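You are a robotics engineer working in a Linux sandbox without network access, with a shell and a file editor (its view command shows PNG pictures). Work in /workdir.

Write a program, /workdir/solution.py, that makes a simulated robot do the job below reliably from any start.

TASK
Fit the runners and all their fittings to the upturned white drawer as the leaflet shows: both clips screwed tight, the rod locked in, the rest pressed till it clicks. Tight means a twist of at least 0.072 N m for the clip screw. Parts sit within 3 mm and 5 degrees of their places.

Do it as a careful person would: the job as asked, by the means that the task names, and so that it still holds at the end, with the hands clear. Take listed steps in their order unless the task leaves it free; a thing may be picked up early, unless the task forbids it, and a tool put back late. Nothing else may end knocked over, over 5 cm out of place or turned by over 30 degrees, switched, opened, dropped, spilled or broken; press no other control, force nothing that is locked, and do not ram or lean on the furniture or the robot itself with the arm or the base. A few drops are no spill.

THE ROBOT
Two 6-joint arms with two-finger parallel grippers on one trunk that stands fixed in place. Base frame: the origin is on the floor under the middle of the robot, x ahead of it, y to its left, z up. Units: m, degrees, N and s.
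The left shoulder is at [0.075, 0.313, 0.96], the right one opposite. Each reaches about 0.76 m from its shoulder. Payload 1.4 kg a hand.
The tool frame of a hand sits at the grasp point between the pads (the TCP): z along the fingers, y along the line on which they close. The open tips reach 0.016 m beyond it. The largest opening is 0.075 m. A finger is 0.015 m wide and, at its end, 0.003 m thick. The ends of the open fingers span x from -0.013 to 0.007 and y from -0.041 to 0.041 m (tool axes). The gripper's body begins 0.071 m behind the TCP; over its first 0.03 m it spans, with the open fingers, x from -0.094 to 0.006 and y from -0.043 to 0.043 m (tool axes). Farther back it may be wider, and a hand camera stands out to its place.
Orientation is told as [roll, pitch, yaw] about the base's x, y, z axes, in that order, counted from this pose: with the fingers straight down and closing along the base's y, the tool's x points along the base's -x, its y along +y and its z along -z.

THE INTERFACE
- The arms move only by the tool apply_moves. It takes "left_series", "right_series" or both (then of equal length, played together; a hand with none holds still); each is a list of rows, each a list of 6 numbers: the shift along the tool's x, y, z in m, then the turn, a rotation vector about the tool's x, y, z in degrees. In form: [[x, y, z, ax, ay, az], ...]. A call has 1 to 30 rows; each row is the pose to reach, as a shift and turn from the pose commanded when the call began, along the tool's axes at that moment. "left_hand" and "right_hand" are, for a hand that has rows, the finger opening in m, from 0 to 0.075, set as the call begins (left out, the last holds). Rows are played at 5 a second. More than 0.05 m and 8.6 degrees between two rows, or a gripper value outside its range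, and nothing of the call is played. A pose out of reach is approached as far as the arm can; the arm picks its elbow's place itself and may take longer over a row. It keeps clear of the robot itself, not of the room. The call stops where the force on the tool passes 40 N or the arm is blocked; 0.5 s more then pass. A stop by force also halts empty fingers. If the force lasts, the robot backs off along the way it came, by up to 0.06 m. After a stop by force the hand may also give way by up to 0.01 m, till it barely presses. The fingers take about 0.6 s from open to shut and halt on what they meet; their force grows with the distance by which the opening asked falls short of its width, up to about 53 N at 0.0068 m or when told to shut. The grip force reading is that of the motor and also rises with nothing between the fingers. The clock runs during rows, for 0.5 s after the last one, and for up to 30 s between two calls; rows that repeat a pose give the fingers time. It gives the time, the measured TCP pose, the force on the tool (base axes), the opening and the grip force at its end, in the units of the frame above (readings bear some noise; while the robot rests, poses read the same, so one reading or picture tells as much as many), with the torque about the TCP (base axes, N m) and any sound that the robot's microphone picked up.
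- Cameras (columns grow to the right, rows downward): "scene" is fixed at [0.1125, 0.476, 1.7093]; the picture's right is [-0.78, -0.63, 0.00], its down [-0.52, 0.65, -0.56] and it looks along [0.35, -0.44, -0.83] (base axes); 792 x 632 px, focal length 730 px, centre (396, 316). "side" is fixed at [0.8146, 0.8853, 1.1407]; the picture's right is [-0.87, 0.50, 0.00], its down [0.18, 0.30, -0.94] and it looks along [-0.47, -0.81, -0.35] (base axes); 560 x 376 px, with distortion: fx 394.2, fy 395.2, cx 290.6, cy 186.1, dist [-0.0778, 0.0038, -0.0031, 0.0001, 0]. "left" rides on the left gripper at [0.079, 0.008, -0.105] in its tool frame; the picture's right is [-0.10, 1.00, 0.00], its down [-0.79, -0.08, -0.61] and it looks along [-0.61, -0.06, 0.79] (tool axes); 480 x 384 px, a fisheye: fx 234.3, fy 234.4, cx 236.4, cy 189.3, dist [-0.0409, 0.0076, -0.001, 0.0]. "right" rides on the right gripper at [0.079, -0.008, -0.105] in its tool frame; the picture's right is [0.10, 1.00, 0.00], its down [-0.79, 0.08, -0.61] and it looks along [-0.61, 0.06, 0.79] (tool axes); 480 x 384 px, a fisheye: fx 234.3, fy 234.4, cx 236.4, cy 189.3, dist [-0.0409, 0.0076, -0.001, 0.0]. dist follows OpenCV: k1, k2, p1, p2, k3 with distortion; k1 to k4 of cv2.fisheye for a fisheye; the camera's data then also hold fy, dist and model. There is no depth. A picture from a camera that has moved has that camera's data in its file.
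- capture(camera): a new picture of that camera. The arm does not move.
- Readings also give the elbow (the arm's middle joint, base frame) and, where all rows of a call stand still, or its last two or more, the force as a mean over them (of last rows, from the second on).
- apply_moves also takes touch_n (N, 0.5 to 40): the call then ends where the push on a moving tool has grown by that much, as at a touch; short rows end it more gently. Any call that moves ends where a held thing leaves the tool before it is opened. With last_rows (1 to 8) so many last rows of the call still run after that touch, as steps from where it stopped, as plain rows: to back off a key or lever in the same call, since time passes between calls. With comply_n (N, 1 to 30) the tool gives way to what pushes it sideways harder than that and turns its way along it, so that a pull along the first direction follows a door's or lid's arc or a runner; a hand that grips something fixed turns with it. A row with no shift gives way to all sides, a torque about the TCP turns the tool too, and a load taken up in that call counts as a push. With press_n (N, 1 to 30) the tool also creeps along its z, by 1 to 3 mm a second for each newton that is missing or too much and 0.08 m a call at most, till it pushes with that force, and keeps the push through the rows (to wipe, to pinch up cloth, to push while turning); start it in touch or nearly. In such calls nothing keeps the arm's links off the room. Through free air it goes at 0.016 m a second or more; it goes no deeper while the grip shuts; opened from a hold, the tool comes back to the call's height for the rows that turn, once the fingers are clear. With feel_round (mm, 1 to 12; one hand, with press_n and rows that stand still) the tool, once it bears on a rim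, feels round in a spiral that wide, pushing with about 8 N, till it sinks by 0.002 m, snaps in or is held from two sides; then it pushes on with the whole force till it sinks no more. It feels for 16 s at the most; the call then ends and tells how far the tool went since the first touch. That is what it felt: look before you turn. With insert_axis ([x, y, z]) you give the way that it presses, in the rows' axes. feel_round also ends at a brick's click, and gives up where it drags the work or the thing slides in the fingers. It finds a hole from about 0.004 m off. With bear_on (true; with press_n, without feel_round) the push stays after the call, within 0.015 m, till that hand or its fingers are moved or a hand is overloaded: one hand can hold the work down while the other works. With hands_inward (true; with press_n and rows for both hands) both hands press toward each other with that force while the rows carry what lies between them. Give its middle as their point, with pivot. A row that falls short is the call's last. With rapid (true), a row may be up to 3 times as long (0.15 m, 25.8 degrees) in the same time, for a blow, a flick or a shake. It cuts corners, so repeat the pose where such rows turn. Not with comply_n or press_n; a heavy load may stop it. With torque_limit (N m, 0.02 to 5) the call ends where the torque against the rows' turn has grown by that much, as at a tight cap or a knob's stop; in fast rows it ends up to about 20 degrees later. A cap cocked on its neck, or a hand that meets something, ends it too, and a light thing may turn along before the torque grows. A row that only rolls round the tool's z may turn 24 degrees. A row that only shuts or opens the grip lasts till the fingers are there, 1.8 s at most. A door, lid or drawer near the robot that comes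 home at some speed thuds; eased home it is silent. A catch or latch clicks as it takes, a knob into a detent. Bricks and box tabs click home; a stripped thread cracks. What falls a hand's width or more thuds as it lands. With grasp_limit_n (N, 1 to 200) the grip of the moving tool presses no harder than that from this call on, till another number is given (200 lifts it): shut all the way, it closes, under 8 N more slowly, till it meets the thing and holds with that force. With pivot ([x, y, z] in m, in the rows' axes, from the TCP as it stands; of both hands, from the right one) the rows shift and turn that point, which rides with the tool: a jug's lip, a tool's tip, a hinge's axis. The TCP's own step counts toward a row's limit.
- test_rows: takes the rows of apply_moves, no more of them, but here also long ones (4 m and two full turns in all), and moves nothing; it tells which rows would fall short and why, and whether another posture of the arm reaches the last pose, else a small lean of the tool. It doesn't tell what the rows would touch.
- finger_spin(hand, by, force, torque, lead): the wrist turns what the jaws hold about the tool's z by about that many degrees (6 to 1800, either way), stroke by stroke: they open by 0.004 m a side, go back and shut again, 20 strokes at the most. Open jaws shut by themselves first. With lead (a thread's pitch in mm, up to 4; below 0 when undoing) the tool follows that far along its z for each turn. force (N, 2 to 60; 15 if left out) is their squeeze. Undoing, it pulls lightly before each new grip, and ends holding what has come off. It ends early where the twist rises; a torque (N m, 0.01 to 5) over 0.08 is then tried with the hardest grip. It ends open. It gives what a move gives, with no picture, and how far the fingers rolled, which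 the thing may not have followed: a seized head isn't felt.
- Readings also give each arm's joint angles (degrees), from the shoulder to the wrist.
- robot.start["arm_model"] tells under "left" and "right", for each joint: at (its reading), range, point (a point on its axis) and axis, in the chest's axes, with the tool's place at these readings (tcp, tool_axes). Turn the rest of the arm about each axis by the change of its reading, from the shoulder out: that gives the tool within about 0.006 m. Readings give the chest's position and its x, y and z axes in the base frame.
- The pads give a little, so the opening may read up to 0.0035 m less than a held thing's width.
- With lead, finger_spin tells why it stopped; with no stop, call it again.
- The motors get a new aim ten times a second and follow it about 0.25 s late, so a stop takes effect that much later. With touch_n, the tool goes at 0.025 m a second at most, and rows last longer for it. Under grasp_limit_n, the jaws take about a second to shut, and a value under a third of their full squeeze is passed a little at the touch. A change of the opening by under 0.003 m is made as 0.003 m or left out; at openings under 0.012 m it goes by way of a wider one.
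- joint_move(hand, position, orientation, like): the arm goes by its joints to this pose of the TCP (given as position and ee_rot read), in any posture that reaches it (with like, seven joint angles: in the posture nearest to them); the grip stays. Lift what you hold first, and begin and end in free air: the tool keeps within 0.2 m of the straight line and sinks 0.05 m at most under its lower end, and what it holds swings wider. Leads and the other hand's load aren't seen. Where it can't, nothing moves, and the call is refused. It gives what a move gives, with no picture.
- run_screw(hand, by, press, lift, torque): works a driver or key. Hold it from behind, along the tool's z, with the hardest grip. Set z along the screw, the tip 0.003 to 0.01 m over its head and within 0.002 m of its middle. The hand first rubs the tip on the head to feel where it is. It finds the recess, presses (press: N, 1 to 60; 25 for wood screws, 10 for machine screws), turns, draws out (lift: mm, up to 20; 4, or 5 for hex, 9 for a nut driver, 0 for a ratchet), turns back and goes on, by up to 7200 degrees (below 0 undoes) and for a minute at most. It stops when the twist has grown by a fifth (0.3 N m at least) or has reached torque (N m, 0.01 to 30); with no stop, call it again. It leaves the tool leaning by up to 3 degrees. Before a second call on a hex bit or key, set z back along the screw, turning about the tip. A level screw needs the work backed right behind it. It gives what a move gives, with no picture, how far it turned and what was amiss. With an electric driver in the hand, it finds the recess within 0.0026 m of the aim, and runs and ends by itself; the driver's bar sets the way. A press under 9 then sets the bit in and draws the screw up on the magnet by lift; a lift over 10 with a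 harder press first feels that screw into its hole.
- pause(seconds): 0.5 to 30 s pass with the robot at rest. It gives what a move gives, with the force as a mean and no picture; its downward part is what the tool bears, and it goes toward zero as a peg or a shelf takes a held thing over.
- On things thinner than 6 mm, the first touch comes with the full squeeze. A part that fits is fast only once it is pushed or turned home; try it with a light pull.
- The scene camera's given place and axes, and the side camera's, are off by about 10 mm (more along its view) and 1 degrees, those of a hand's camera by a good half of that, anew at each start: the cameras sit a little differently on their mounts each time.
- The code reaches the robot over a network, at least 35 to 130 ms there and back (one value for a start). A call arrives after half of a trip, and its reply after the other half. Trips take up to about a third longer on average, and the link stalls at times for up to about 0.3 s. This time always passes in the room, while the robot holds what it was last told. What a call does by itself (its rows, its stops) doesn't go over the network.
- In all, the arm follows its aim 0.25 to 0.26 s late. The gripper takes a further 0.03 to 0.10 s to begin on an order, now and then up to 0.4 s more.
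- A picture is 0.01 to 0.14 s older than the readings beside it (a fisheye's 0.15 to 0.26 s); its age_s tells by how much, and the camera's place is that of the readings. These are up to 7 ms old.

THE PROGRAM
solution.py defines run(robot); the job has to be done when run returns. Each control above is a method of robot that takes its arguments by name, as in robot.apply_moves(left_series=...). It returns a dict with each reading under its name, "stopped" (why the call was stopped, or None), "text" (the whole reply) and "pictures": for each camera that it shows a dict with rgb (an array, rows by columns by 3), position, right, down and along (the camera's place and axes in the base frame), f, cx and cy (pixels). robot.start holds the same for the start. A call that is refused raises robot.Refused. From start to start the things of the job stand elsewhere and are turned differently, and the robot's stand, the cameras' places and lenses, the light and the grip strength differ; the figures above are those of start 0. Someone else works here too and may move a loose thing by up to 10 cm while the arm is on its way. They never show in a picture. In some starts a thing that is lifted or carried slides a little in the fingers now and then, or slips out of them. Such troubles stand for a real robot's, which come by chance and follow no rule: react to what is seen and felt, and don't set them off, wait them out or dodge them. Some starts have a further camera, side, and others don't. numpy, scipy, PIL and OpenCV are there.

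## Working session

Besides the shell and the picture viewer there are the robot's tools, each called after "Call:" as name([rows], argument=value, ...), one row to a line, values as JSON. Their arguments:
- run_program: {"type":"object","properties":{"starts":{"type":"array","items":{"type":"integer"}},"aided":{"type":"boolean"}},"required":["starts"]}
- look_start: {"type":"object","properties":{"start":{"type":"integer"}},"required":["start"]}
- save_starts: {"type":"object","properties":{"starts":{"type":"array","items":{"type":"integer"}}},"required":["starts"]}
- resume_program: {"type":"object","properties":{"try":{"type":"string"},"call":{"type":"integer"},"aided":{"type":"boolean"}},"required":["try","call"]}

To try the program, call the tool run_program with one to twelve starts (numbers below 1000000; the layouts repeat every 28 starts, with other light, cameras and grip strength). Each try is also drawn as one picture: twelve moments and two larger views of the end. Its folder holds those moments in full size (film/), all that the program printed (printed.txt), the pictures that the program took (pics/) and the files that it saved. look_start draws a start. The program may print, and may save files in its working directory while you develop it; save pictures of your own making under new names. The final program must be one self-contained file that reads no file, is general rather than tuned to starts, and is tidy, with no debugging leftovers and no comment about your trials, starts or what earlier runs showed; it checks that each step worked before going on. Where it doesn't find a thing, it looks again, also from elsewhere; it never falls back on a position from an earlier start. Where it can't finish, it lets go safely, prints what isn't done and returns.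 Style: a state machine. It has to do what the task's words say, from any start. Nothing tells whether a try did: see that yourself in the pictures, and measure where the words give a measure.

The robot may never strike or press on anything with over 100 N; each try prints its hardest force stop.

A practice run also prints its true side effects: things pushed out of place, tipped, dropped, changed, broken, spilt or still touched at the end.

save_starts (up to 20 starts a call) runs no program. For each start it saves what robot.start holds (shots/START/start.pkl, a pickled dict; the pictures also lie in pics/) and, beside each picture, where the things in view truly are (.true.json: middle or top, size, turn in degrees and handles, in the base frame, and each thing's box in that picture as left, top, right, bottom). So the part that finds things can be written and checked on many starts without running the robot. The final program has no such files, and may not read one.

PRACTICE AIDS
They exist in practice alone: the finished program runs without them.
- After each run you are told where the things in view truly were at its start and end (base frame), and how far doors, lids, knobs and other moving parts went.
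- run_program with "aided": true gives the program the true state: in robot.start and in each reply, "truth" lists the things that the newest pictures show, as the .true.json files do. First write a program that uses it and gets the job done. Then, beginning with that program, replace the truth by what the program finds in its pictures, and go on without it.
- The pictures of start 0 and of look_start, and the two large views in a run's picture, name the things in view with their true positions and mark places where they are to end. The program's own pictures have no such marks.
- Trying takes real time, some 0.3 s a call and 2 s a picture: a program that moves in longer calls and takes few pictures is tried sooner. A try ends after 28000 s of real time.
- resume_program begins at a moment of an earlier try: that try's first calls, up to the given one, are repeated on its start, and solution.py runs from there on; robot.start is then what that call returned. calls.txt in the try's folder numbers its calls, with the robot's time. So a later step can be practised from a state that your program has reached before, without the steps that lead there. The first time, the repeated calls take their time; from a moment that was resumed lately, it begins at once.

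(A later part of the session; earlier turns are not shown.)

```bash
cd /workdir && sed -n 1,420p src/j_job.py
```

```text
# ---------------------------------------------------------------- the job

STEPS = (('clip',), ('screw',), ('lever', 'wheel'), ('runner',), ('damper', 'buffer'), ('bearing',), ('rod',), ('lock',))
SURVEY = ((-0.15, 0.38), (0.06, 0.44), (0.19, 0.33), (0.195, 0.13), (-0.185, 0.19))
WIDER_SURVEY = ((-0.06, 0.06), (0.06, 0.08), (-0.02, 0.2), (-0.08, 0.52), (0.13, 0.52), (0.24, 0.22), (0.22, 0.0), (-0.17, 0.03))
ENTRIES = {'clip': vec(5, 0, 0) * MM, 'runner': vec(4, -4, 0) * MM}
PUSHES = {'clip': (10,), 'runner': (16, 22, 26, 30, 34), 'rod': (6,), 'screw': ()}
MOST_TRIES, MOST_DABS, MOST_HOOKS, MOST_DRAGS = 20, 14, 8, 10
OTHER = {'left': 'right', 'right': 'left'}
TIGHT, ROLL_SPRING, ROUND_HEAD, OFF_HEAD = 0.072, 7.5, 0.0175, 0.013


class Trouble(Exception):
    """A move didn't go as planned."""


def must(done):
    if not done:
        raise Trouble


def raised(T, height, way=EZ):
    return shifted(T, height * way)


class Holes:
    """Where the holes may truly be, from where they are thought to be; they are less sure along the line of sight."""

    PLACES = np.array([[x, y, 0] for x in range(-20, 21) for y in range(-20, 21)]) * 0.25 * MM

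    def __init__(self, along, spread):
        miss = np.hypot(self.PLACES @ along / 0.001, self.PLACES @ np.cross(EZ, along) / 0.00065) / spread
        self.belief = np.exp(-0.5 * miss ** 2) + 0.12 * np.exp(-0.5 * (miss / 2.2) ** 2)

    def rule_out(self, place):
        self.belief *= 1 - 0.85 * np.exp(-0.5 * ((self.PLACES - place)[:, :2] ** 2).sum(1) / 0.0006 ** 2)

    def likeliest(self):
        return self.PLACES[cv2.GaussianBlur(self.belief.reshape(41, 41), (0, 0), 2.5).argmax()]


class Job:
    """The state machine. Each state is a method that returns the next one, or None when there is no more to do."""

    def __init__(self, robot, scene, board):
        self.robot, self.scene = robot, scene
        self.arms = {hand: Arm(robot, hand, board) for hand in SIGN}
        self.arm = self.arms['left']
        self.order = [p for i, kinds in enumerate(STEPS) for hand in ('left', 'right', 'right', 'left')[2 * (i % 2):][:2]
                      for kind in kinds for p in scene.parts if (p.kind.name, p.hand) == (kind, hand)]
        self.unsurveyed = ['right', 'left']
        self.part = self.grip = self.held = self.target = self.shift = self.after = None
        self.drags, self.dragged, self.parking = 0, 0.0, False
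        self.width, self.seen, self.rounds, self.sure, self.pressed_before = 0.0, 0.0, 0, False, False
        for hand, arm in self.arms.items():
            arm.find_mount(robot.start['pictures'][hand])

    # ------------------------------------------------------------ moving and looking

    def space(self, without=None):
        return Space(self.scene, without)

    def load(self):
        return None if self.held is None else self.part.body(self.held)

    def use(self, hand):
        if self.arm.hand != hand:
            self.go(self.arm.rest, WIDEST)
            self.arm = self.arms[hand]

    def go(self, goal, opening=None, space=None):
        arm, load = self.arm, self.load()
        arm.opening = arm.opening if opening is None else max(opening, arm.opening)
        points = None if load is None else apply(load.T, load.shape.points[::3])
        stops, fault = route(arm, space or self.space(), goal, points)
        note('go', len(stops), fault)
        if not arm.glide(stops, opening):
            arm.shunned.append(goal)
            raise Trouble
        if arm.adrift:
            must(arm.anchor(arm.calibration.true(goal)))

    def way_up(self, T):
        return approach(T) if self.held is None else EZ

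    def hover(self, T, opening=None, lowest=0.012):
        """Goes to a free place above the tool pose T; gives the heights that lead down from there."""
        arm, load, way, space = self.arm, self.load(), self.way_up(T), self.space()
        heights = lowest + np.arange(6) * 0.007
        p = T[:3, 3] + np.outer(heights, way)
        R = np.repeat(T[None, :3, :3], len(p), 0)
        q, room = arm.calibration.joints_many(R, p)
        levels = space.clearance(arm.hand, R, p, q, arm.width if opening is None else opening, TRAVEL + 1)
        if load is not None:
            levels = np.minimum(levels, space.levels(apply(load.T, load.shape.points[::3]) @ R[0].T + p[:, None], 0, TRAVEL + 1))
        height = heights[np.argmax(levels - 0.01 * np.arange(len(p)) + 9 * np.minimum(room - 0.3, 0))]
        self.go(arm.joints_for(raised(T, height, way)), opening, space)
        return np.r_[height, np.linspace(height, 0, 2 + int(height / 0.007))[:-1]]

    def look(self):
        part = self.part if self.part is not None and self.part.state != 'slot' else None
        expected = self.arm.pose()
        view = look(self.arm, self.scene, part, self.load())
        note_view(self, view, expected)
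        return view

    def look_at(self, point, distance, others=()):
        q = viewpoint(self.arm, self.space(), point, distance, [v.T[:3, 3] for v in others])
        if q is None:
            return []
        self.go(q, WIDEST)
        return [self.look()]

    def rise(self, height, opening=None):
        """Draws the hand straight up, shaking it so that it doesn't drag."""
        arm, T, height = self.arm, self.arm.pose(), max(height, 0.028 * self.arm.adrift)
        poses = [raised(T, h, self.way_up(T)) for h in np.r_[0.002, 0.005, np.linspace(0.009, height, 1 + int(height / 0.009))]]
        poses = [P for P, room in zip(poses, arm.calibration.joints_many(*stack(poses))[1]) if room > -1] or poses[:1]
        arm.play(arm.through(poses) + [arm.aim(arm.joints_for(poses[-1]))], opening)
        if arm.adrift:
            must(arm.anchor(poses[-1]))

    def reach(self, T, by=(), close=0.0012, **options):
        """Settles at T again and again until the fingertips are that close to it; gives the distance that is left."""
        arm = self.arm
        must(arm.settle(T, by, **options))
        first = arm.miss(T)
        arm.adapt(T, 0.15 * (norm(first) < 0.005))
        bias = arm.bias
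        try:
            for turn_number in range(7):
                miss, slack = arm.miss(T), close * (1 + 0.1 * turn_number)
                if max(abs(miss[2]), norm(miss[:2])) < slack or turn_number > 2 and miss[2] > 0.006:
                    break
                arm.adapt(T, 0.25)
                must(arm.settle(T) if abs(miss[2]) > slack else arm.trim(T))
        finally:
            arm.bias = bias
        note('reach', turn_number, first * 1e3, arm.miss(T) * 1e3, np.degrees(arm.bias) * 10)
        return norm(arm.miss(T))

    def refit(self, view, T, prior):
        """The score and the pose with which the part in hand or at rest fits a view near the pose T."""
        part, scene = self.part, self.scene
        body = part.body(T)
        fit = Fit([view], [body], scene.landmarks(part) + scene.surroundings(part), body.centre(), prior, None, (5, 3.5, 2.5, 1.5), 300)
        return fit.score * (fit.count > 8), fit.M @ T

    def shows(self, view, T):
        """The share of the part that shows its colour where it would at the pose T; about a half if the view can't tell."""
        body = self.part.body(T)
        drawn, shown = Patch(view, self.scene, self.part, body.centre(), body.shape.radius).cover(body)
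        note('cover', drawn, shown)
        return 0.55 if drawn < 40 else shown / drawn

    def lose(self, place):
        self.part.state, self.part.hint, self.held, self.arm.burden = 'lost', place, None, 0.0
        return self.choose

    # ------------------------------------------------------------ finding the parts

    def survey(self):
        """Looks over one side of the board for parts that have left their slots."""
        hand, self.part = self.unsurveyed.pop(0), None
        parts = [p for p in self.scene.parts if p.hand == hand]
        self.arm = self.arms[hand]
        must(self.arm.glide([solve(hand, pose(DOWN, (0.28, 0.41 * SIGN[hand], 0.97)))]))
        views = [self.look()] + self.tour(SURVEY)
        for part in parts:
            drawn, shown = self.in_slot(part, views)
            part.state = 'lost' if shown < 0.25 * drawn else 'slot'
        note('missing', [p.name for p in self.scene.parts if p.state == 'lost'])
        self.identify(views, parts)
        self.go(self.arm.rest, WIDEST)
        return self.choose

    def in_slot(self, part, views):
        """In how many pixels the part should show if it were in its slot, and in how many it does."""
        body = part.body(part.slot)
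        return sum((Patch(v, self.scene, part, body.centre(), part.shape.radius).cover(body) for v in views), vec(0, 0))

    def tour(self, places):
        points = [vec(x, y * self.arm.side, 0) for x, y in places]
        space = self.space()
        return [v for point in points for v in self.look_at(point + (space.height(point) + 0.008) * EZ, 0.23)]

    def identify(self, views, parts):
        """Takes a closer look at whatever the views show that could be one of these parts, while any is lost."""
        spots = [(spot, k) for k, view in enumerate(views) for spot in spots_in(view, self.scene)]
        backing = [len({j for other, j in spots if other.family == spot.family and norm(other.place - spot.place) < 0.018})
                   for spot, _ in spots]
        spots = list(zip([spot for spot, _ in spots], backing))
        for _ in range(3 + 2 * sum(p.state == 'lost' for p in parts)):
            ranked = [(spot.unlike(p) - 2.0 * min(n, 3), spot) for spot, n in spots for p in parts if p.state == 'lost']
            unlike, spot = min(ranked, key=lambda r: r[0], default=(math.inf, None))
            if unlike > 5:
                return
            found = self.inspect(spot.place, [p for p in parts if p.state == 'lost' and spot.unlike(p) < 14])
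            note('spot', spot.place * 1e3, round(unlike, 1), found and found.name)
            points = spot.place[None] if found is None else apply(found.T, found.shape.points)
            spots = [(s, n) for s, n in spots if s.family != spot.family or np.linalg.norm(points - s.place, axis=1).min() > 0.012]

    def inspect(self, place, parts, views=()):
        """Looks at a place from several sides until it is clear which of the parts lies there, and how; gives that part."""
        views, best = list(views), None
        for count in range(2, 5):
            while len(views) < count:
                more = self.look_at(place, 0.15, views)
                if not more:
                    break
                views += more
            if not views:
                return None
            space = self.space()
            sightings = sorted((Sighting(p, views, self.scene, space, place) for p in parts), key=lambda s: -s.score)
            best = sightings[0]
            lead = min([best.lead] + [best.score - s.score for s in sightings[1:]])
            note('sighting', [(s.part.name, round(s.score, 2)) for s in sightings], round(lead, 2), best.T is not None and told_off(self, best.part, best.T))
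            if best.score < 0.25 or best.score < 0.4 and count > 2 or best.score > 0.6 and lead > 0.05 or len(views) < count:
                break
            place = best.part.body(best.T).centre()
        if best.score < 0.45:
            return None
        best.part.T, best.part.state, best.part.hint = best.T, 'loose', None
        return best.part

    def find(self):
        """Looks for a lost part: where it was last, then all over its side, then on the other side.
        One that was let go in its seat and lies nowhere near is first felt for there."""
        part, hint = self.part, self.part.hint
        part.tries, part.hint = part.tries + 1, None
        if hint is not None:
            self.use('left' if hint[1] + 0.1 * self.arm.side > 0 else 'right')
            views = []
            for distance in (0.2, 0.25):
                if part.state == 'lost':
                    views += self.look_at(hint, distance, views)
                    self.search(views, [part])
            if part.state == 'lost':
                self.inspect(hint, [part])
        if part.presumed is not None and (part.state == 'lost' or part.apart(part.T, part.presumed) < 0.005):
            part.T, part.state, part.presumed = part.presumed, 'set', None
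        for hand, places in ((part.hand, SURVEY), (part.hand, WIDER_SURVEY), (OTHER[part.hand], SURVEY + WIDER_SURVEY)):
            if part.state == 'lost':
                self.use(hand)
                self.search(self.tour(places), [p for p in self.scene.parts if p.hand == part.hand])
        part.tries += 3 * (part.state == 'lost')
        return self.choose

    def search(self, views, parts):
        for part in parts:
            if part.state == 'lost' and not part.touched:
                drawn, shown = self.in_slot(part, views)
                if drawn > 50 and shown > 0.55 * drawn:
                    part.T, part.state = part.slot, 'slot'
        self.identify(views, parts)

    # ------------------------------------------------------------ taking and carrying

    def choose(self):
        """Picks what to do next. A part that has just been lost is looked for first."""
        part, self.parking = next((p for p in self.order if p.state != 'home'), None), False
        if self.unsurveyed:
            return self.survey
        if part is None or part.tries > MOST_TRIES:
            return self.restore
        self.part = next((p for p in self.order if p.state == 'lost' and p.hint is not None), part)
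        note_part(self)
        if self.part.state == 'lost':
            return self.find
        return self.tighten if part.state == 'set' and part.kind.name == 'screw' else self.take

    def best_take(self, part):
        """The best way to take the part, with the hand on its side or, if that does badly, with the other."""
        space = self.space(part)
        plan = Plan(self.arms[part.hand], part, space)
        take = plan.take(part.failed)
        if part.state == 'loose' and (take is None or take.strain > 3.5):
            take = cheapest([take, Plan(self.arms[OTHER[part.hand]], part, space, plan).take(part.failed)])
        return take

    def take(self):
        part = self.part
        self.grip = self.best_take(part)
        note_take(self, self.grip)
        awkward = part.state == 'loose' and (self.grip is None or self.grip.strain + len(part.failed) > 4.2)
        remedy = self.remedy() if awkward else None
        part.tries += remedy is None
        return remedy or (self.grasp if self.grip else self.lose(part.body().centre()))

    def confirm(self, view):
        """The part's pose from a close view, or None if it isn't where it was; a pose that was found twice is trusted."""
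        part = self.part
        if part.state == 'loose':
            prior = stiffness((0.0015, 0.0015, 0.0012), (1.5, 1.5, 4))
        else:
            prior = stiffness((0.01, 0.0004, 0.0004), 0.3) if part.kind.name == 'rod' else stiffness(0.0004, 0.7)
        score, T = self.refit(view, part.T, prior)
        shown = self.shows(view, T)
        note('hover', round(score, 2), round(shown, 2), off(T, part.T), told_off(self, part, T))
        if (score > 0.25 and shown > 0.4 or shown > 0.7) and part.apart(T, part.T) < 0.006:
            return T
        if (part.state != 'loose' or part.glints) and shown > 0.4 or part.doubted is not None and part.apart(part.doubted, part.T) < 0.004:
            return part.T
        part.doubted = part.T
        return None

    def grasp(self):
        part, take = self.part, self.grip
        self.use(take.plan.arm.hand)
        arm, top = self.arm, apply(part.T, part.hull)[:, 2].max() - apply(take.tool, TIP * EZ)[2]
        heights = self.hover(take.tool, take.opening, min(max(top, 0.006), 0.022) + 0.007)
        T = self.confirm(self.look())
        if T is None:
            return self.lose(part.body().centre())
        M, part.T, part.doubted = T @ inv(part.T), T, None
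        tool = M @ take.tool
        reached = self.reach(tool, [raised(tool, h, approach(tool)) for h in heights]) < 0.003
        if reached:
            must(arm.hold(4, 0.0, grasp_limit_n=200))
            note('shut', arm.width, take.width, arm.squeeze)
        if not reached or arm.width < 0.003:
            part.failed.append(take.tool)
            arm.adrift |= not reached
            must(arm.hold(3, take.opening))
            self.rise(heights[0])
            return self.choose if part.state != 'loose' and not reached else self.lose(part.body().centre())
        fitting = -0.0042 < arm.width - take.width < 0.001
        fixed, self.pressed_before = part.state != 'loose' and fitting, part.state == 'set' and part.kind.name not in ('clip', 'rod')
        part.state, part.touched, part.presumed = 'held', True, None
        self.held, self.width = take.held, max(arm.width + MM, take.width * fitting)
        view = self.look()
        self.held, self.seen = self.squared(inv(view.tool) @ M @ take.lying, take.held), 0.0 if fixed else 1.0
        self.sure = (self.see_held(view, 1.0 + take.rough, True) or fixed or fitting and bool(part.failed)) and not take.rough
        part.failed += [] if self.sure or take.rough else [take.tool]
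        arm.burden, arm.burden_at, arm.heard, self.rounds = part.kind.weight, apply(self.held, part.balance), [], 0
        if self.pressed_before:
            self.target = part.nearest(part.seat, view.tool @ self.held)
            return self.press
        self.rise(0.024 if part.kind.name in ('screw', 'rod') else 0.016)
        return self.carry

    @staticmethod
    def squared(held, planned):
        """The part's pose in the hand once the pads have turned and pushed it to lie flat between them."""
        axis, middle = planned[1, :3], apply(inv(planned), GRIP_POINT)
        swing = np.cross(held[:3, :3] @ axis, EY)
        held = nudge(np.r_[0, 0, 0, unit(swing) * math.asin(min(norm(swing), 1))], apply(held, middle)) @ held
        return shifted(held, -apply(held, middle)[1] * EY)

    def see_held(self, view, doubt=1.0, resting=False):
        """Corrects the part's pose in the hand from a view; tells whether the view showed it convincingly."""
        part, tool = self.part, view.tool
        fixed, R, pivot = self.scene.landmarks(part) + self.scene.surroundings(part), tool[:3, :3], apply(tool, GRIP_POINT)
        body = part.body(tool @ self.held)
        prior = stiffness(vec(0.7 * doubt, 0.25, 0.7 * doubt) * MM, (0.6, 1.5 * doubt, 0.6), R)
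        ray = unit(pivot - view.T[:3, 3])
        prior[:3, :3] += np.outer(EZ, EZ) / (0.35 * doubt * MM) ** 2 if resting else np.outer(ray, ray) / (0.12 * MM) ** 2
        best = Fit([view], [body], fixed, pivot, prior, None, (4, 2.5, 1.5), 300)
        first = best.score
        if best.score < min(0.75 * self.seen, 0.5) and (self.rounds or not part.glints):
            prior = stiffness((0.003, 0.0003, 0.003), (0.8, 20, 0.8), R)
            for swing in (0, -15, 15, -35, 35):
                turned_by = nudge(np.r_[0, 0, 0, R[:, 1] * math.radians(swing)], pivot)
                for start in best_swings(view, [body.moved(turned_by)], fixed, 12, keep=1 + (swing == 0)):
                    shift = (apply(start, pivot) - pivot) @ R * vec(1, 0, 1) @ R.T
                    fit = Fit([view], [body], fixed, pivot, prior, shifted(turned_by, shift), (5, 3.5, 2.5, 1.5), 300)
                    if fit.score > max(best.score, first + 0.12, 0.42) and fit.count > 15:
                        best = fit
        note('held', round(first, 2), round(best.score, 2), best.count, off(inv(tool) @ best.M @ body.T, self.held), told_off(self, part, best.M @ body.T))
        if best.score > 0.25 and best.count > 8:
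            self.held = inv(tool) @ best.M @ body.T
        self.seen = max(best.score, 0.35)
        return best.score > 0.33 and best.count > 8 or part.glints

    def holding(self):
        must(self.arm.width > 0.003)

    def carry(self):
        self.holding()
        home = self.sure and not self.parking and self.part.tries <= MOST_TRIES
        self.target, home = self.grip.plan.leave(self.held, self.width, home)
        note_leave(self, (self.target, home))
        return self.insert if home else self.lay

    def lay(self):
        """Lays the held part down, to take it anew."""
        part, arm, space = self.part, self.arm, self.space()
        tool = self.target @ inv(self.held)
        heights = self.hover(tool)
        self.holding()
        self.see_held(self.look())
        corners = apply(tool @ self.held, part.hull)
        tips = skin_at(tool[None, :3, :3], tool[None, :3, 3], self.width + 0.007)[0]
        points = np.vstack([corners, tips])
        clear = points[:, 2] - space.height(points)
        tool = raised(tool, -clear.min())
        must(arm.land(tool, points[clear.argmin()], 0.5, [raised(tool, h) for h in heights]))
        self.release()
        place = part.body().centre()
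        note('laid', place * 1e3, told(self, part, place))
        return self.choose if self.inspect(place, [part]) else self.lose(place)

    def release(self):
        part, arm, T, space = self.part, self.arm, self.arm.pose(), self.space()
        gaps = np.minimum(self.width + 2 * vec(6, 3.5, 1.7) * MM, WIDEST)
        levels = space.clearance(arm.hand, *stack([raised(T, MM)] * 3), np.tile(arm.q, (3, 1)), gaps, 2)
        part.T, part.state, self.held, arm.burden = T @ self.held, 'loose', None, 0.0
        must(arm.hold(2, gaps[np.argmax(levels + vec(0, 0.1, 0.2) * (levels == 0))]))
        self.rise(0.028)

    # ------------------------------------------------------------ bringing a part into reach

    def remedy(self):
        """The state that makes a part before or behind the board easier to take, or None."""
        corners = apply(self.part.T, self.part.hull)
        x, y, _ = self.part.body().centre()
        hand, space_behind = 'left' if y > 0 else 'right', corners[:, 0].min() - 0.175
```

```bash
cd /workdir && sed -n 421,800p src/j_job.py
```

```text
        displaced, beside = self.scene.displaced(hand), np.abs(corners[:, 1]).min() > 0.435
        if corners[:, 2].min() > 0.012 or abs(x) < 0.172:
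            return None
        if not beside and self.drags < MOST_DRAGS:
            if x < 0 and displaced < 0.038 or 0 < x and space_behind < 0.045 and displaced > -0.11:
                self.shift = hand, min(0.03, 0.048 - displaced) if x < 0 else max(-0.055, -0.13 - displaced)
                return self.clear
        return self.draw if x > 0 and (beside or space_behind > 0.022) and self.part.hooked < MOST_HOOKS else None

    def clear(self):
        """Before the board is drawn nearer, finds every part and lays aside those that it could push off the table."""
        hand, distance = self.shift
        for self.part in [p for p in self.order if distance < 0 and p.state in ('lost', 'loose') and p.tries <= MOST_TRIES]:
            if self.part.state == 'lost':
                note_part(self)
                return self.find
            corners = apply(self.part.T, self.part.hull)
            pushed = apply(inv(self.scene.table.T) @ slide(hand, distance), self.part.body().centre())
            if corners[:, 2].min() < 0.012 and np.abs(corners[:, 1]).min() < 0.45 and pushed[0] < -0.15:
                note_part(self)
                self.parking = True
                return self.take
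        return self.drag

    def drag(self):
        """Slides one end of the board along the table; the hand bears some of its weight meanwhile."""
        hand, distance = self.shift
        self.use(hand)
        arm, way = self.arm, np.sign(distance) * self.scene.table.T[:3, 0]
        self.part, self.grip, self.drags = None, None, self.drags + 1
        tool, width = handle(arm, self.space(), distance)
        must(tool is not None)
        note('drag', hand, distance, att(tool), tool[:3, 3] * 1e3)
        heights = self.hover(tool, width + 0.012, 0.02)
        self.look()
        self.reach(tool, [raised(tool, h) for h in heights], 0.0018)
        must(arm.hold(4, 0.0, grasp_limit_n=200) and abs(arm.width - width) < 0.005)
        start, pull, self.dragged, self.after = arm.pose(), 5.0, 0.0, self.relocate

        def pulling(force):
            T = slide(hand, self.dragged) @ start
            return arm.pushing(T, force, apply(T, GRIP_POINT))

        for _ in range(45):
            must(arm.play([pulling(DRAG_LIFT * EZ + pull * way)] * 2))
            gain = (apply(arm.pose(), GRIP_POINT) - apply(start, GRIP_POINT))[0] - self.dragged
            self.dragged, pull = self.dragged + gain, pull + (gain * way[0] < 0.003)
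            note('pull', pull, self.dragged * 1e3, arm.force, arm.width)
            if self.dragged / distance > 1 - 0.002 / abs(distance) or pull > 20 or arm.width < width - 0.006:
                break
        must(arm.play([pulling(share * (DRAG_LIFT * EZ + 0.6 * pull * way)) for share in (0.8, 0.5, 0.2, 0, 0)]))
        must(arm.hold(3, width + 0.012))
        self.rise(0.035)
        return self.relocate

    def relocate(self):
        """Finds where the board has got to. What lay loose on it or by it may have moved, and is looked for anew."""
        arm, M, self.after = self.arm, slide(self.arm.hand, self.dragged), None
        for part in self.scene.parts:
            if part.state == 'loose':
                part.state, part.hint, part.failed = 'lost', part.body().centre(), []
        self.scene.follow(M)
        for each in self.arms.values():
            each.calibration.follow(M, 0.01)
        guessed = arm.calibration.base
        self.tour(((0.0, 0.33), (0.0, 0.17), (0.08, 0.25)))
        M = guessed @ inv(arm.calibration.base)
        M = pose(turn(EZ, math.degrees(math.atan2(M[1, 0], M[0, 0]))), M[:3, 3] * vec(1, 1, 0))
        self.scene.follow(M)
        self.arms[OTHER[arm.hand]].calibration.follow(M, 0.0)
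        note_board(self, M)
        return self.choose

    def draw(self):
        """Draws a part nearer along the table, with the shut fingertips."""
        part, middle = self.part, self.part.body().centre()
        self.use('left' if middle[1] > 0 else 'right')
        corners, part.hooked = apply(part.T, part.hull), part.hooked + 1
        length = 0.06 if np.abs(corners[:, 1]).min() > 0.435 else np.clip(corners[:, 0].min() - 0.193, 0.02, 0.06)
        poses = hook(self.arm, part, self.space(part), self.space(), length)
        note('hook', length, len(poses), poses and att(poses[0]), poses and (apply(poses[0], TIP * EZ) - middle) * 1e3)
        if not poses:
            part.hooked += 2
            return self.lose(middle)
        arm, start = self.arm, poses[0]
        heights = self.hover(start, 0.0, 0.02)
        self.look()
        self.reach(raised(start, heights[0], approach(start)), close=0.002)
        self.lose(middle + 0.7 * (poses[-1] - start)[:3, 3])
        part.failed = []
        must(arm.play(arm.through([raised(start, h, approach(start)) for h in heights] + poses[:1] + poses + poses[-2:-4:-1])))
        note('hooked', arm.miss(poses[-3]) * 1e3, told(self, part, part.hint))
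        self.rise(0.035)
        return self.choose

    def restore(self):
        """Slides the board back to where it stood."""
        hand = max(SIGN, key=lambda hand: abs(self.scene.displaced(hand)))
        self.shift = hand, float(np.clip(-self.scene.displaced(hand), -0.07, 0.07))
        return self.clear if abs(self.shift[1]) > 0.018 and self.drags < MOST_DRAGS + 8 else None

    # ------------------------------------------------------------ fitting

    def at(self, height, aside=0.0):
        """The tool's pose for the held part this high over its seat."""
        return shifted(self.target, height * EZ + aside) @ inv(self.held)

    def offset(self):
        """Where the held part's pegs are, from where they are to be."""
        return apply(self.arm.pose() @ self.held, self.part.pegs) - apply(self.target, self.part.pegs)

    def push(self, steps, aside=0.0, rest=1):
        """Pushes the held part straight down, shaking; each step is a height and a force."""
        arm, point = self.arm, apply(self.target, self.part.pegs) + aside
        path = [arm.pushing(self.at(height, aside), -force * EZ, point) for height, force in steps]
        return arm.play(arm.shaken(path, 1.15 * (-1.0) ** np.arange(len(path))) + path[-1:] * rest)

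    def insert(self):
        """Dabs the pegs where their holes most likely are, until they sink in."""
        part, arm, depth = self.part, self.arm, self.part.kind.depth
        entry = ENTRIES.get(part.kind.name, 0 * EZ) * vec(1, part.side, 1)
        heights = self.hover(self.at(depth + 0.003, entry), lowest=0.006)
        self.holding()
        view = self.look()
        if not self.see_held(view) and self.rounds:
            self.sure = False
            return self.carry
        if len(heights) > 4:
            must(arm.settle(self.at(depth + 0.008, entry), [self.at(depth + 0.003 + h, entry) for h in heights[:-1]]))
            view, heights = self.look(), heights[-1:]
            self.see_held(view)
        holes = Holes(unit((apply(self.target, part.pegs) - view.T[:3, 3]) * vec(1, 1, 0) + 1e-6), 1 + 0.6 * self.rounds)
        drift, point = np.zeros(3), apply(self.target, part.pegs)
        for dab in range(MOST_DABS):
            aside = holes.likeliest() - drift
            swing = nudge(np.r_[0, 0, 0, 0, 0, (0, 1, 0, -1)[dab % 4] * (dab > 5) * 0.0007 / part.shape.radius], point)
            way = [self.at(depth + 0.003 + h, aside + entry * min(h / 0.005, 1)) for h in heights]
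            must(arm.land(swing @ self.at(depth, aside), point + aside, 2.5, way))
            if self.offset()[2] < depth - 0.0011 and norm(self.offset()[:2]) < 0.004:
                must(self.push([(self.offset()[2] - h * MM, f) for h, f in ((0.5, 3), (1, 4), (1.5, 4))], self.offset() * vec(1, 1, 0)))
            self.holding()
            offset = self.offset()
            note('dab', aside * 1e3, off(arm.pose() @ self.held, self.target), told(self, part, self.target[:3, 3]))
            if offset[2] < depth - 0.0026 and norm(offset[:2]) < 0.004:
                return self.press
            touching = abs(offset[2] - depth) < 0.0026
            if touching:
                heights, drift = (), drift + 0.35 * (np.clip(offset - aside, -0.004, 0.004) * vec(1, 1, 0) - drift)
                holes.rule_out(offset)
            if not touching or norm(offset[:2] - aside[:2]) > 0.005:
                arm.adrift |= norm(offset - aside - depth * EZ) > 0.005
                heights, drift, touching = (0.009, 0.009, 0.006, 0.003), drift * (not arm.adrift), False
                self.rise(0.012)
            if dab % 4 == 1 or not touching:
                self.see_landed(touching)
        return self.withdraw

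    def withdraw(self):
        """Lifts the held part off its seat for a new attempt; after two, the part is laid down and taken anew."""
        self.rise(0.02)
        self.rounds += 1
        self.sure, self.pressed_before = self.rounds < 2, False
        return self.carry

    def see_landed(self, touching):
        """Looks at the held part; the height at which it touches tells how far it is from the camera."""
        view = self.look()
        self.see_held(view)
        if touching:
            ray = unit(apply(view.tool, GRIP_POINT) - view.T[:3, 3])
            slide = np.clip(self.part.kind.depth - self.offset()[2], -0.002, 0.002) * ray * ray[2] / (ray[2] ** 2 + 0.15)
            self.held = inv(view.tool) @ shifted(view.tool @ self.held, 0.6 * slide)

    def press(self):
        """Pushes the part home in the grip until it clicks; it is let go only if it sits in its holes."""
        part, arm, name, force = self.part, self.arm, self.part.kind.name, 3.0
        if name in ('screw', 'rod'):
            must(self.push([(h, 2) for h in np.linspace(self.offset()[2], part.kind.stands, 6)] + [(part.kind.stands, 3)] * 2))
        for goal in PUSHES.get(name, (17, 22, 27, 31)):
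            if self.clicked():
                break
            height = np.clip(self.offset()[2], 0, part.kind.depth)
            done = self.push(zip(np.linspace(height, 0.5 * MM, 5), np.linspace(force, goal, 5)), rest=2)
            force = goal if done else 0.0
            note('push', goal, off(arm.pose() @ self.held, self.target), arm.force, arm.heard, told(self, part, self.target[:3, 3]))
            if not done:
                break
        if force > 3:
            self.push([(max(self.offset()[2], 0), f) for f in np.linspace(force, 4 if name == 'runner' else 1.5, 5)[1:]])
        self.holding()
        if not self.clicked():
            self.see_held(self.look())
            if norm(self.offset() - part.kind.stands * EZ) > 0.0045 or self.pressed_before and not self.is_fast():
                return self.withdraw
        return self.let_go

    def let_go(self):
        self.after = self.check
        self.release()
        return self.check

    def is_fast(self):
        """Tries the held part with a light pull; one that stays counts as having clicked."""
        height = self.offset()[2]
        self.push([(height + 0.002, -force) for force in (1, 3, 4.5, 4.5)])
        fast = self.offset()[2] < height + 0.0035
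        note('fast', fast, self.offset() * 1e3, self.arm.heard)
        if fast:
            self.push([(height, 0)] * 2)
            self.arm.heard.append('click')
        return fast

    def clicked(self):
        sounds = [s for s in self.arm.heard if s in ('snap', 'click', 'pop')]
        return bool(sounds) and sounds[-1] != 'pop'

    def check(self):
        """Looks whether the part that was let go sits in its place."""
        part, name, self.after = self.part, self.part.kind.name, None
        expected = raised(self.target, part.kind.stands)
        view = self.look()
        score, T = self.refit(view, expected, stiffness((0.0007, 0.0007, 0.0012), min(1.5, 0.06 / part.shape.radius)))
        note('check', round(score, 2), off(T, expected), self.arm.heard, told(self, part, self.target[:3, 3]))
        if self.clicked():
            part.T, part.state = self.target, 'home'
        elif score < 0.25 and not part.glints or part.apart(T, expected) > 0.0035 + 0.012 * part.shape.radius:
            part.presumed = expected
            return self.lose(part.body(expected).centre())
        elif name in ('clip', 'rod'):
            part.T, part.state = self.target, 'home'
        else:
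            part.T, part.state = raised(expected, MM * (name != 'screw')), 'set'
        return self.choose

    def strokes(self, space):
        """Tool poses at the screw's head, from the start to the end of the longest turn that the hand can make."""
        arm, best = self.arm, []
        for lean in (12, 6, 18, 0):
            R = np.array([turn(EZ, yaw) @ turn(EY, -lean) @ DOWN for yaw in range(220, -221, -10)])
            p = self.part.seat[:3, 3] + 0.0012 * EZ + math.sin(math.radians(lean)) * 0.003 * EZ - R @ vec(0.002 + lean / 12e3, 0, TIP)
            q, room = arm.calibration.joints_many(R, p)
            first, on, last = (space.clearance(arm.hand, R, p + MM * EZ, q, width, 3) for width in (ROUND_HEAD, 0.009, OFF_HEAD))
            runs = [range(a, b + 1) for a in np.flatnonzero(first > 2) for b in np.flatnonzero(last > 2) if 0 < b - a < 21]
            runs = [run for run in runs if room[run].min() > 3 and on[run].min() > 1]
            run = max(runs, key=lambda run: len(run) + 0.1 * min(room[run].min(), 15), default=())
            if len(run) > len(best) + 1:
                best = [pose(R[i], p[i]) for i in run]
        return best

    def tighten(self):
        """Turns the screw in by its head, stroke by stroke, until it resists with well over the twist asked."""
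        self.use(self.part.hand)
        part, arm = self.part, self.arm
        part.tries += 1
        poses = self.strokes(self.space(part))
        note('strokes', len(poses), poses and between(poses[0][:3, 2], -EZ))
        must(len(poses) > 3)
        squeeze, turned_by, misses, back = 42, 0, 0, []
        for _ in range(520 // len(poses)):
            gripped = free = self.grip_head(poses[0], squeeze, back)
            if gripped:
                path = arm.led([arm.joints_for(T) for T in poses[::-2][::-1]])
                free = arm.play(path + path[-1:], rapid=True, torque_limit=0.1)
                turned_by += 10 * len(poses) - 15
            note('stroke', turned_by, free, arm.width, arm.squeeze, arm.miss(poses[-1]) * 1e3, told(self, part, part.seat[:3, 3]))
            misses = 0 if gripped else misses + 1
            if free and turned_by < 2500:
                over = [arm.joints_for(raised(T, 0.016)) for T in poses[::-2] + poses[:1]]
                must(arm.play([solve(arm.hand, arm.command)] * 2 + arm.led(over[:1]) * 2, OFF_HEAD))
                back = arm.led(over)
                continue
            self.leave_head()
            if misses > 2:
                part.presumed = part.T
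                return self.lose(part.seat[:3, 3])
            if gripped and self.twist(poses[len(poses) // 3], squeeze) > 1.25 * TIGHT:
                part.T, part.state = part.seat, 'home'
                return self.choose
            squeeze, back = 200 if turned_by > 2300 else squeeze, []
        return self.choose

    def grip_head(self, T, squeeze, back=()):
        """Comes down on the screw's head and grips it; back is the rows that lead there from the last stroke."""
        arm = self.arm
        if not back:
            self.go(arm.joints_for(raised(T, 0.02)), ROUND_HEAD)
            self.look()
        if self.reach(T, [raised(T, h) for h in (0.014, 0.009, 0.005)], 0.0018, opening=ROUND_HEAD, first=back, rapid=True) > 0.0035:
            arm.adrift = True
            return False
        must(arm.hold(3, 0.0, grasp_limit_n=squeeze))
        return 0.006 < arm.width < 0.0105

    def leave_head(self):
        must(self.arm.hold(2, self.arm.opening or self.arm.width + 0.005))
        self.rise(0.02)

    def twist(self, T, squeeze):
        """The twist with which the screw resists, told by how much farther the wrist trails when the fingers grip it."""
        arm, head = self.arm, self.part.seat[:3, 3]

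        def trail(start, degrees):
            poses = [nudge(np.r_[0, 0, 0, 0, 0, -math.radians(degrees + a)], head) @ start for a in (2, 4, 6, 6)]
            must(arm.play([arm.aim(arm.joints_for(P)) for P in poses]))
            return solve(arm.hand, arm.command)[5] - arm.q[5]

        self.go(arm.joints_for(raised(T, 0.02)))
        empty = [trail(raised(T, 0.02), a) for a in (0, 6)]
        gripping = [trail(T, a) for a in (0, 6, 12)] if self.grip_head(T, squeeze) else empty
        note('twist', np.degrees(empty) * 10, np.degrees(gripping) * 10, arm.reply[arm.hand + '_moment'][2], told(self, self.part, head))
        self.leave_head()
        return ROLL_SPRING * (np.mean(gripping) - np.mean(empty))

    # ------------------------------------------------------------ ending

    def recover(self):
        """Gets clear after a move was stopped, and goes on with the part if it is still in the hand."""
        part, arm = self.part, self.arm
        place = apply(arm.pose(), GRIP_POINT)
        arm.hold(3)
        if part is not None:
            part.tries += 1
        if self.held is not None and arm.width > 0.003:
            if self.clicked():
                return self.let_go
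            self.rise(0.025)
            return self.carry
        if self.held is not None:
            self.lose(place * vec(1, 1, 0) + (self.space().height(place) + 0.006) * EZ)
        elif self.grip is not None and part is self.grip.plan.part:
            part.failed.append(self.grip.tool)
        if arm.width > 0.003:
            arm.hold(2, min(arm.width + 0.008, WIDEST))
        self.rise(0.03)
        return self.after or self.choose

    def finish(self):
        """Lays down what the hand still holds and takes the hand away."""
        if self.held is not None:
            self.sure = False
            self.carry()()
        self.go(self.arm.rest, WIDEST)


def run(robot):
    scene = Scene()
    board = find_board(robot.start['pictures'], scene)
    if board is None:
        print('Nothing is done: the board with the drawer was not found.')
        return
    job = Job(robot, scene, board)
    state, troubles = job.choose, 0
    while state is not None and troubles < 40:
        try:
            state = state()
        except (Trouble, robot.Refused):
            state, troubles = job.recover, troubles + 1
    job.finish()
    left = [part.name for part in job.order if part.state != 'home']
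    print('Not fitted: ' + ', '.join(left) if left else 'All parts are fitted.')
```

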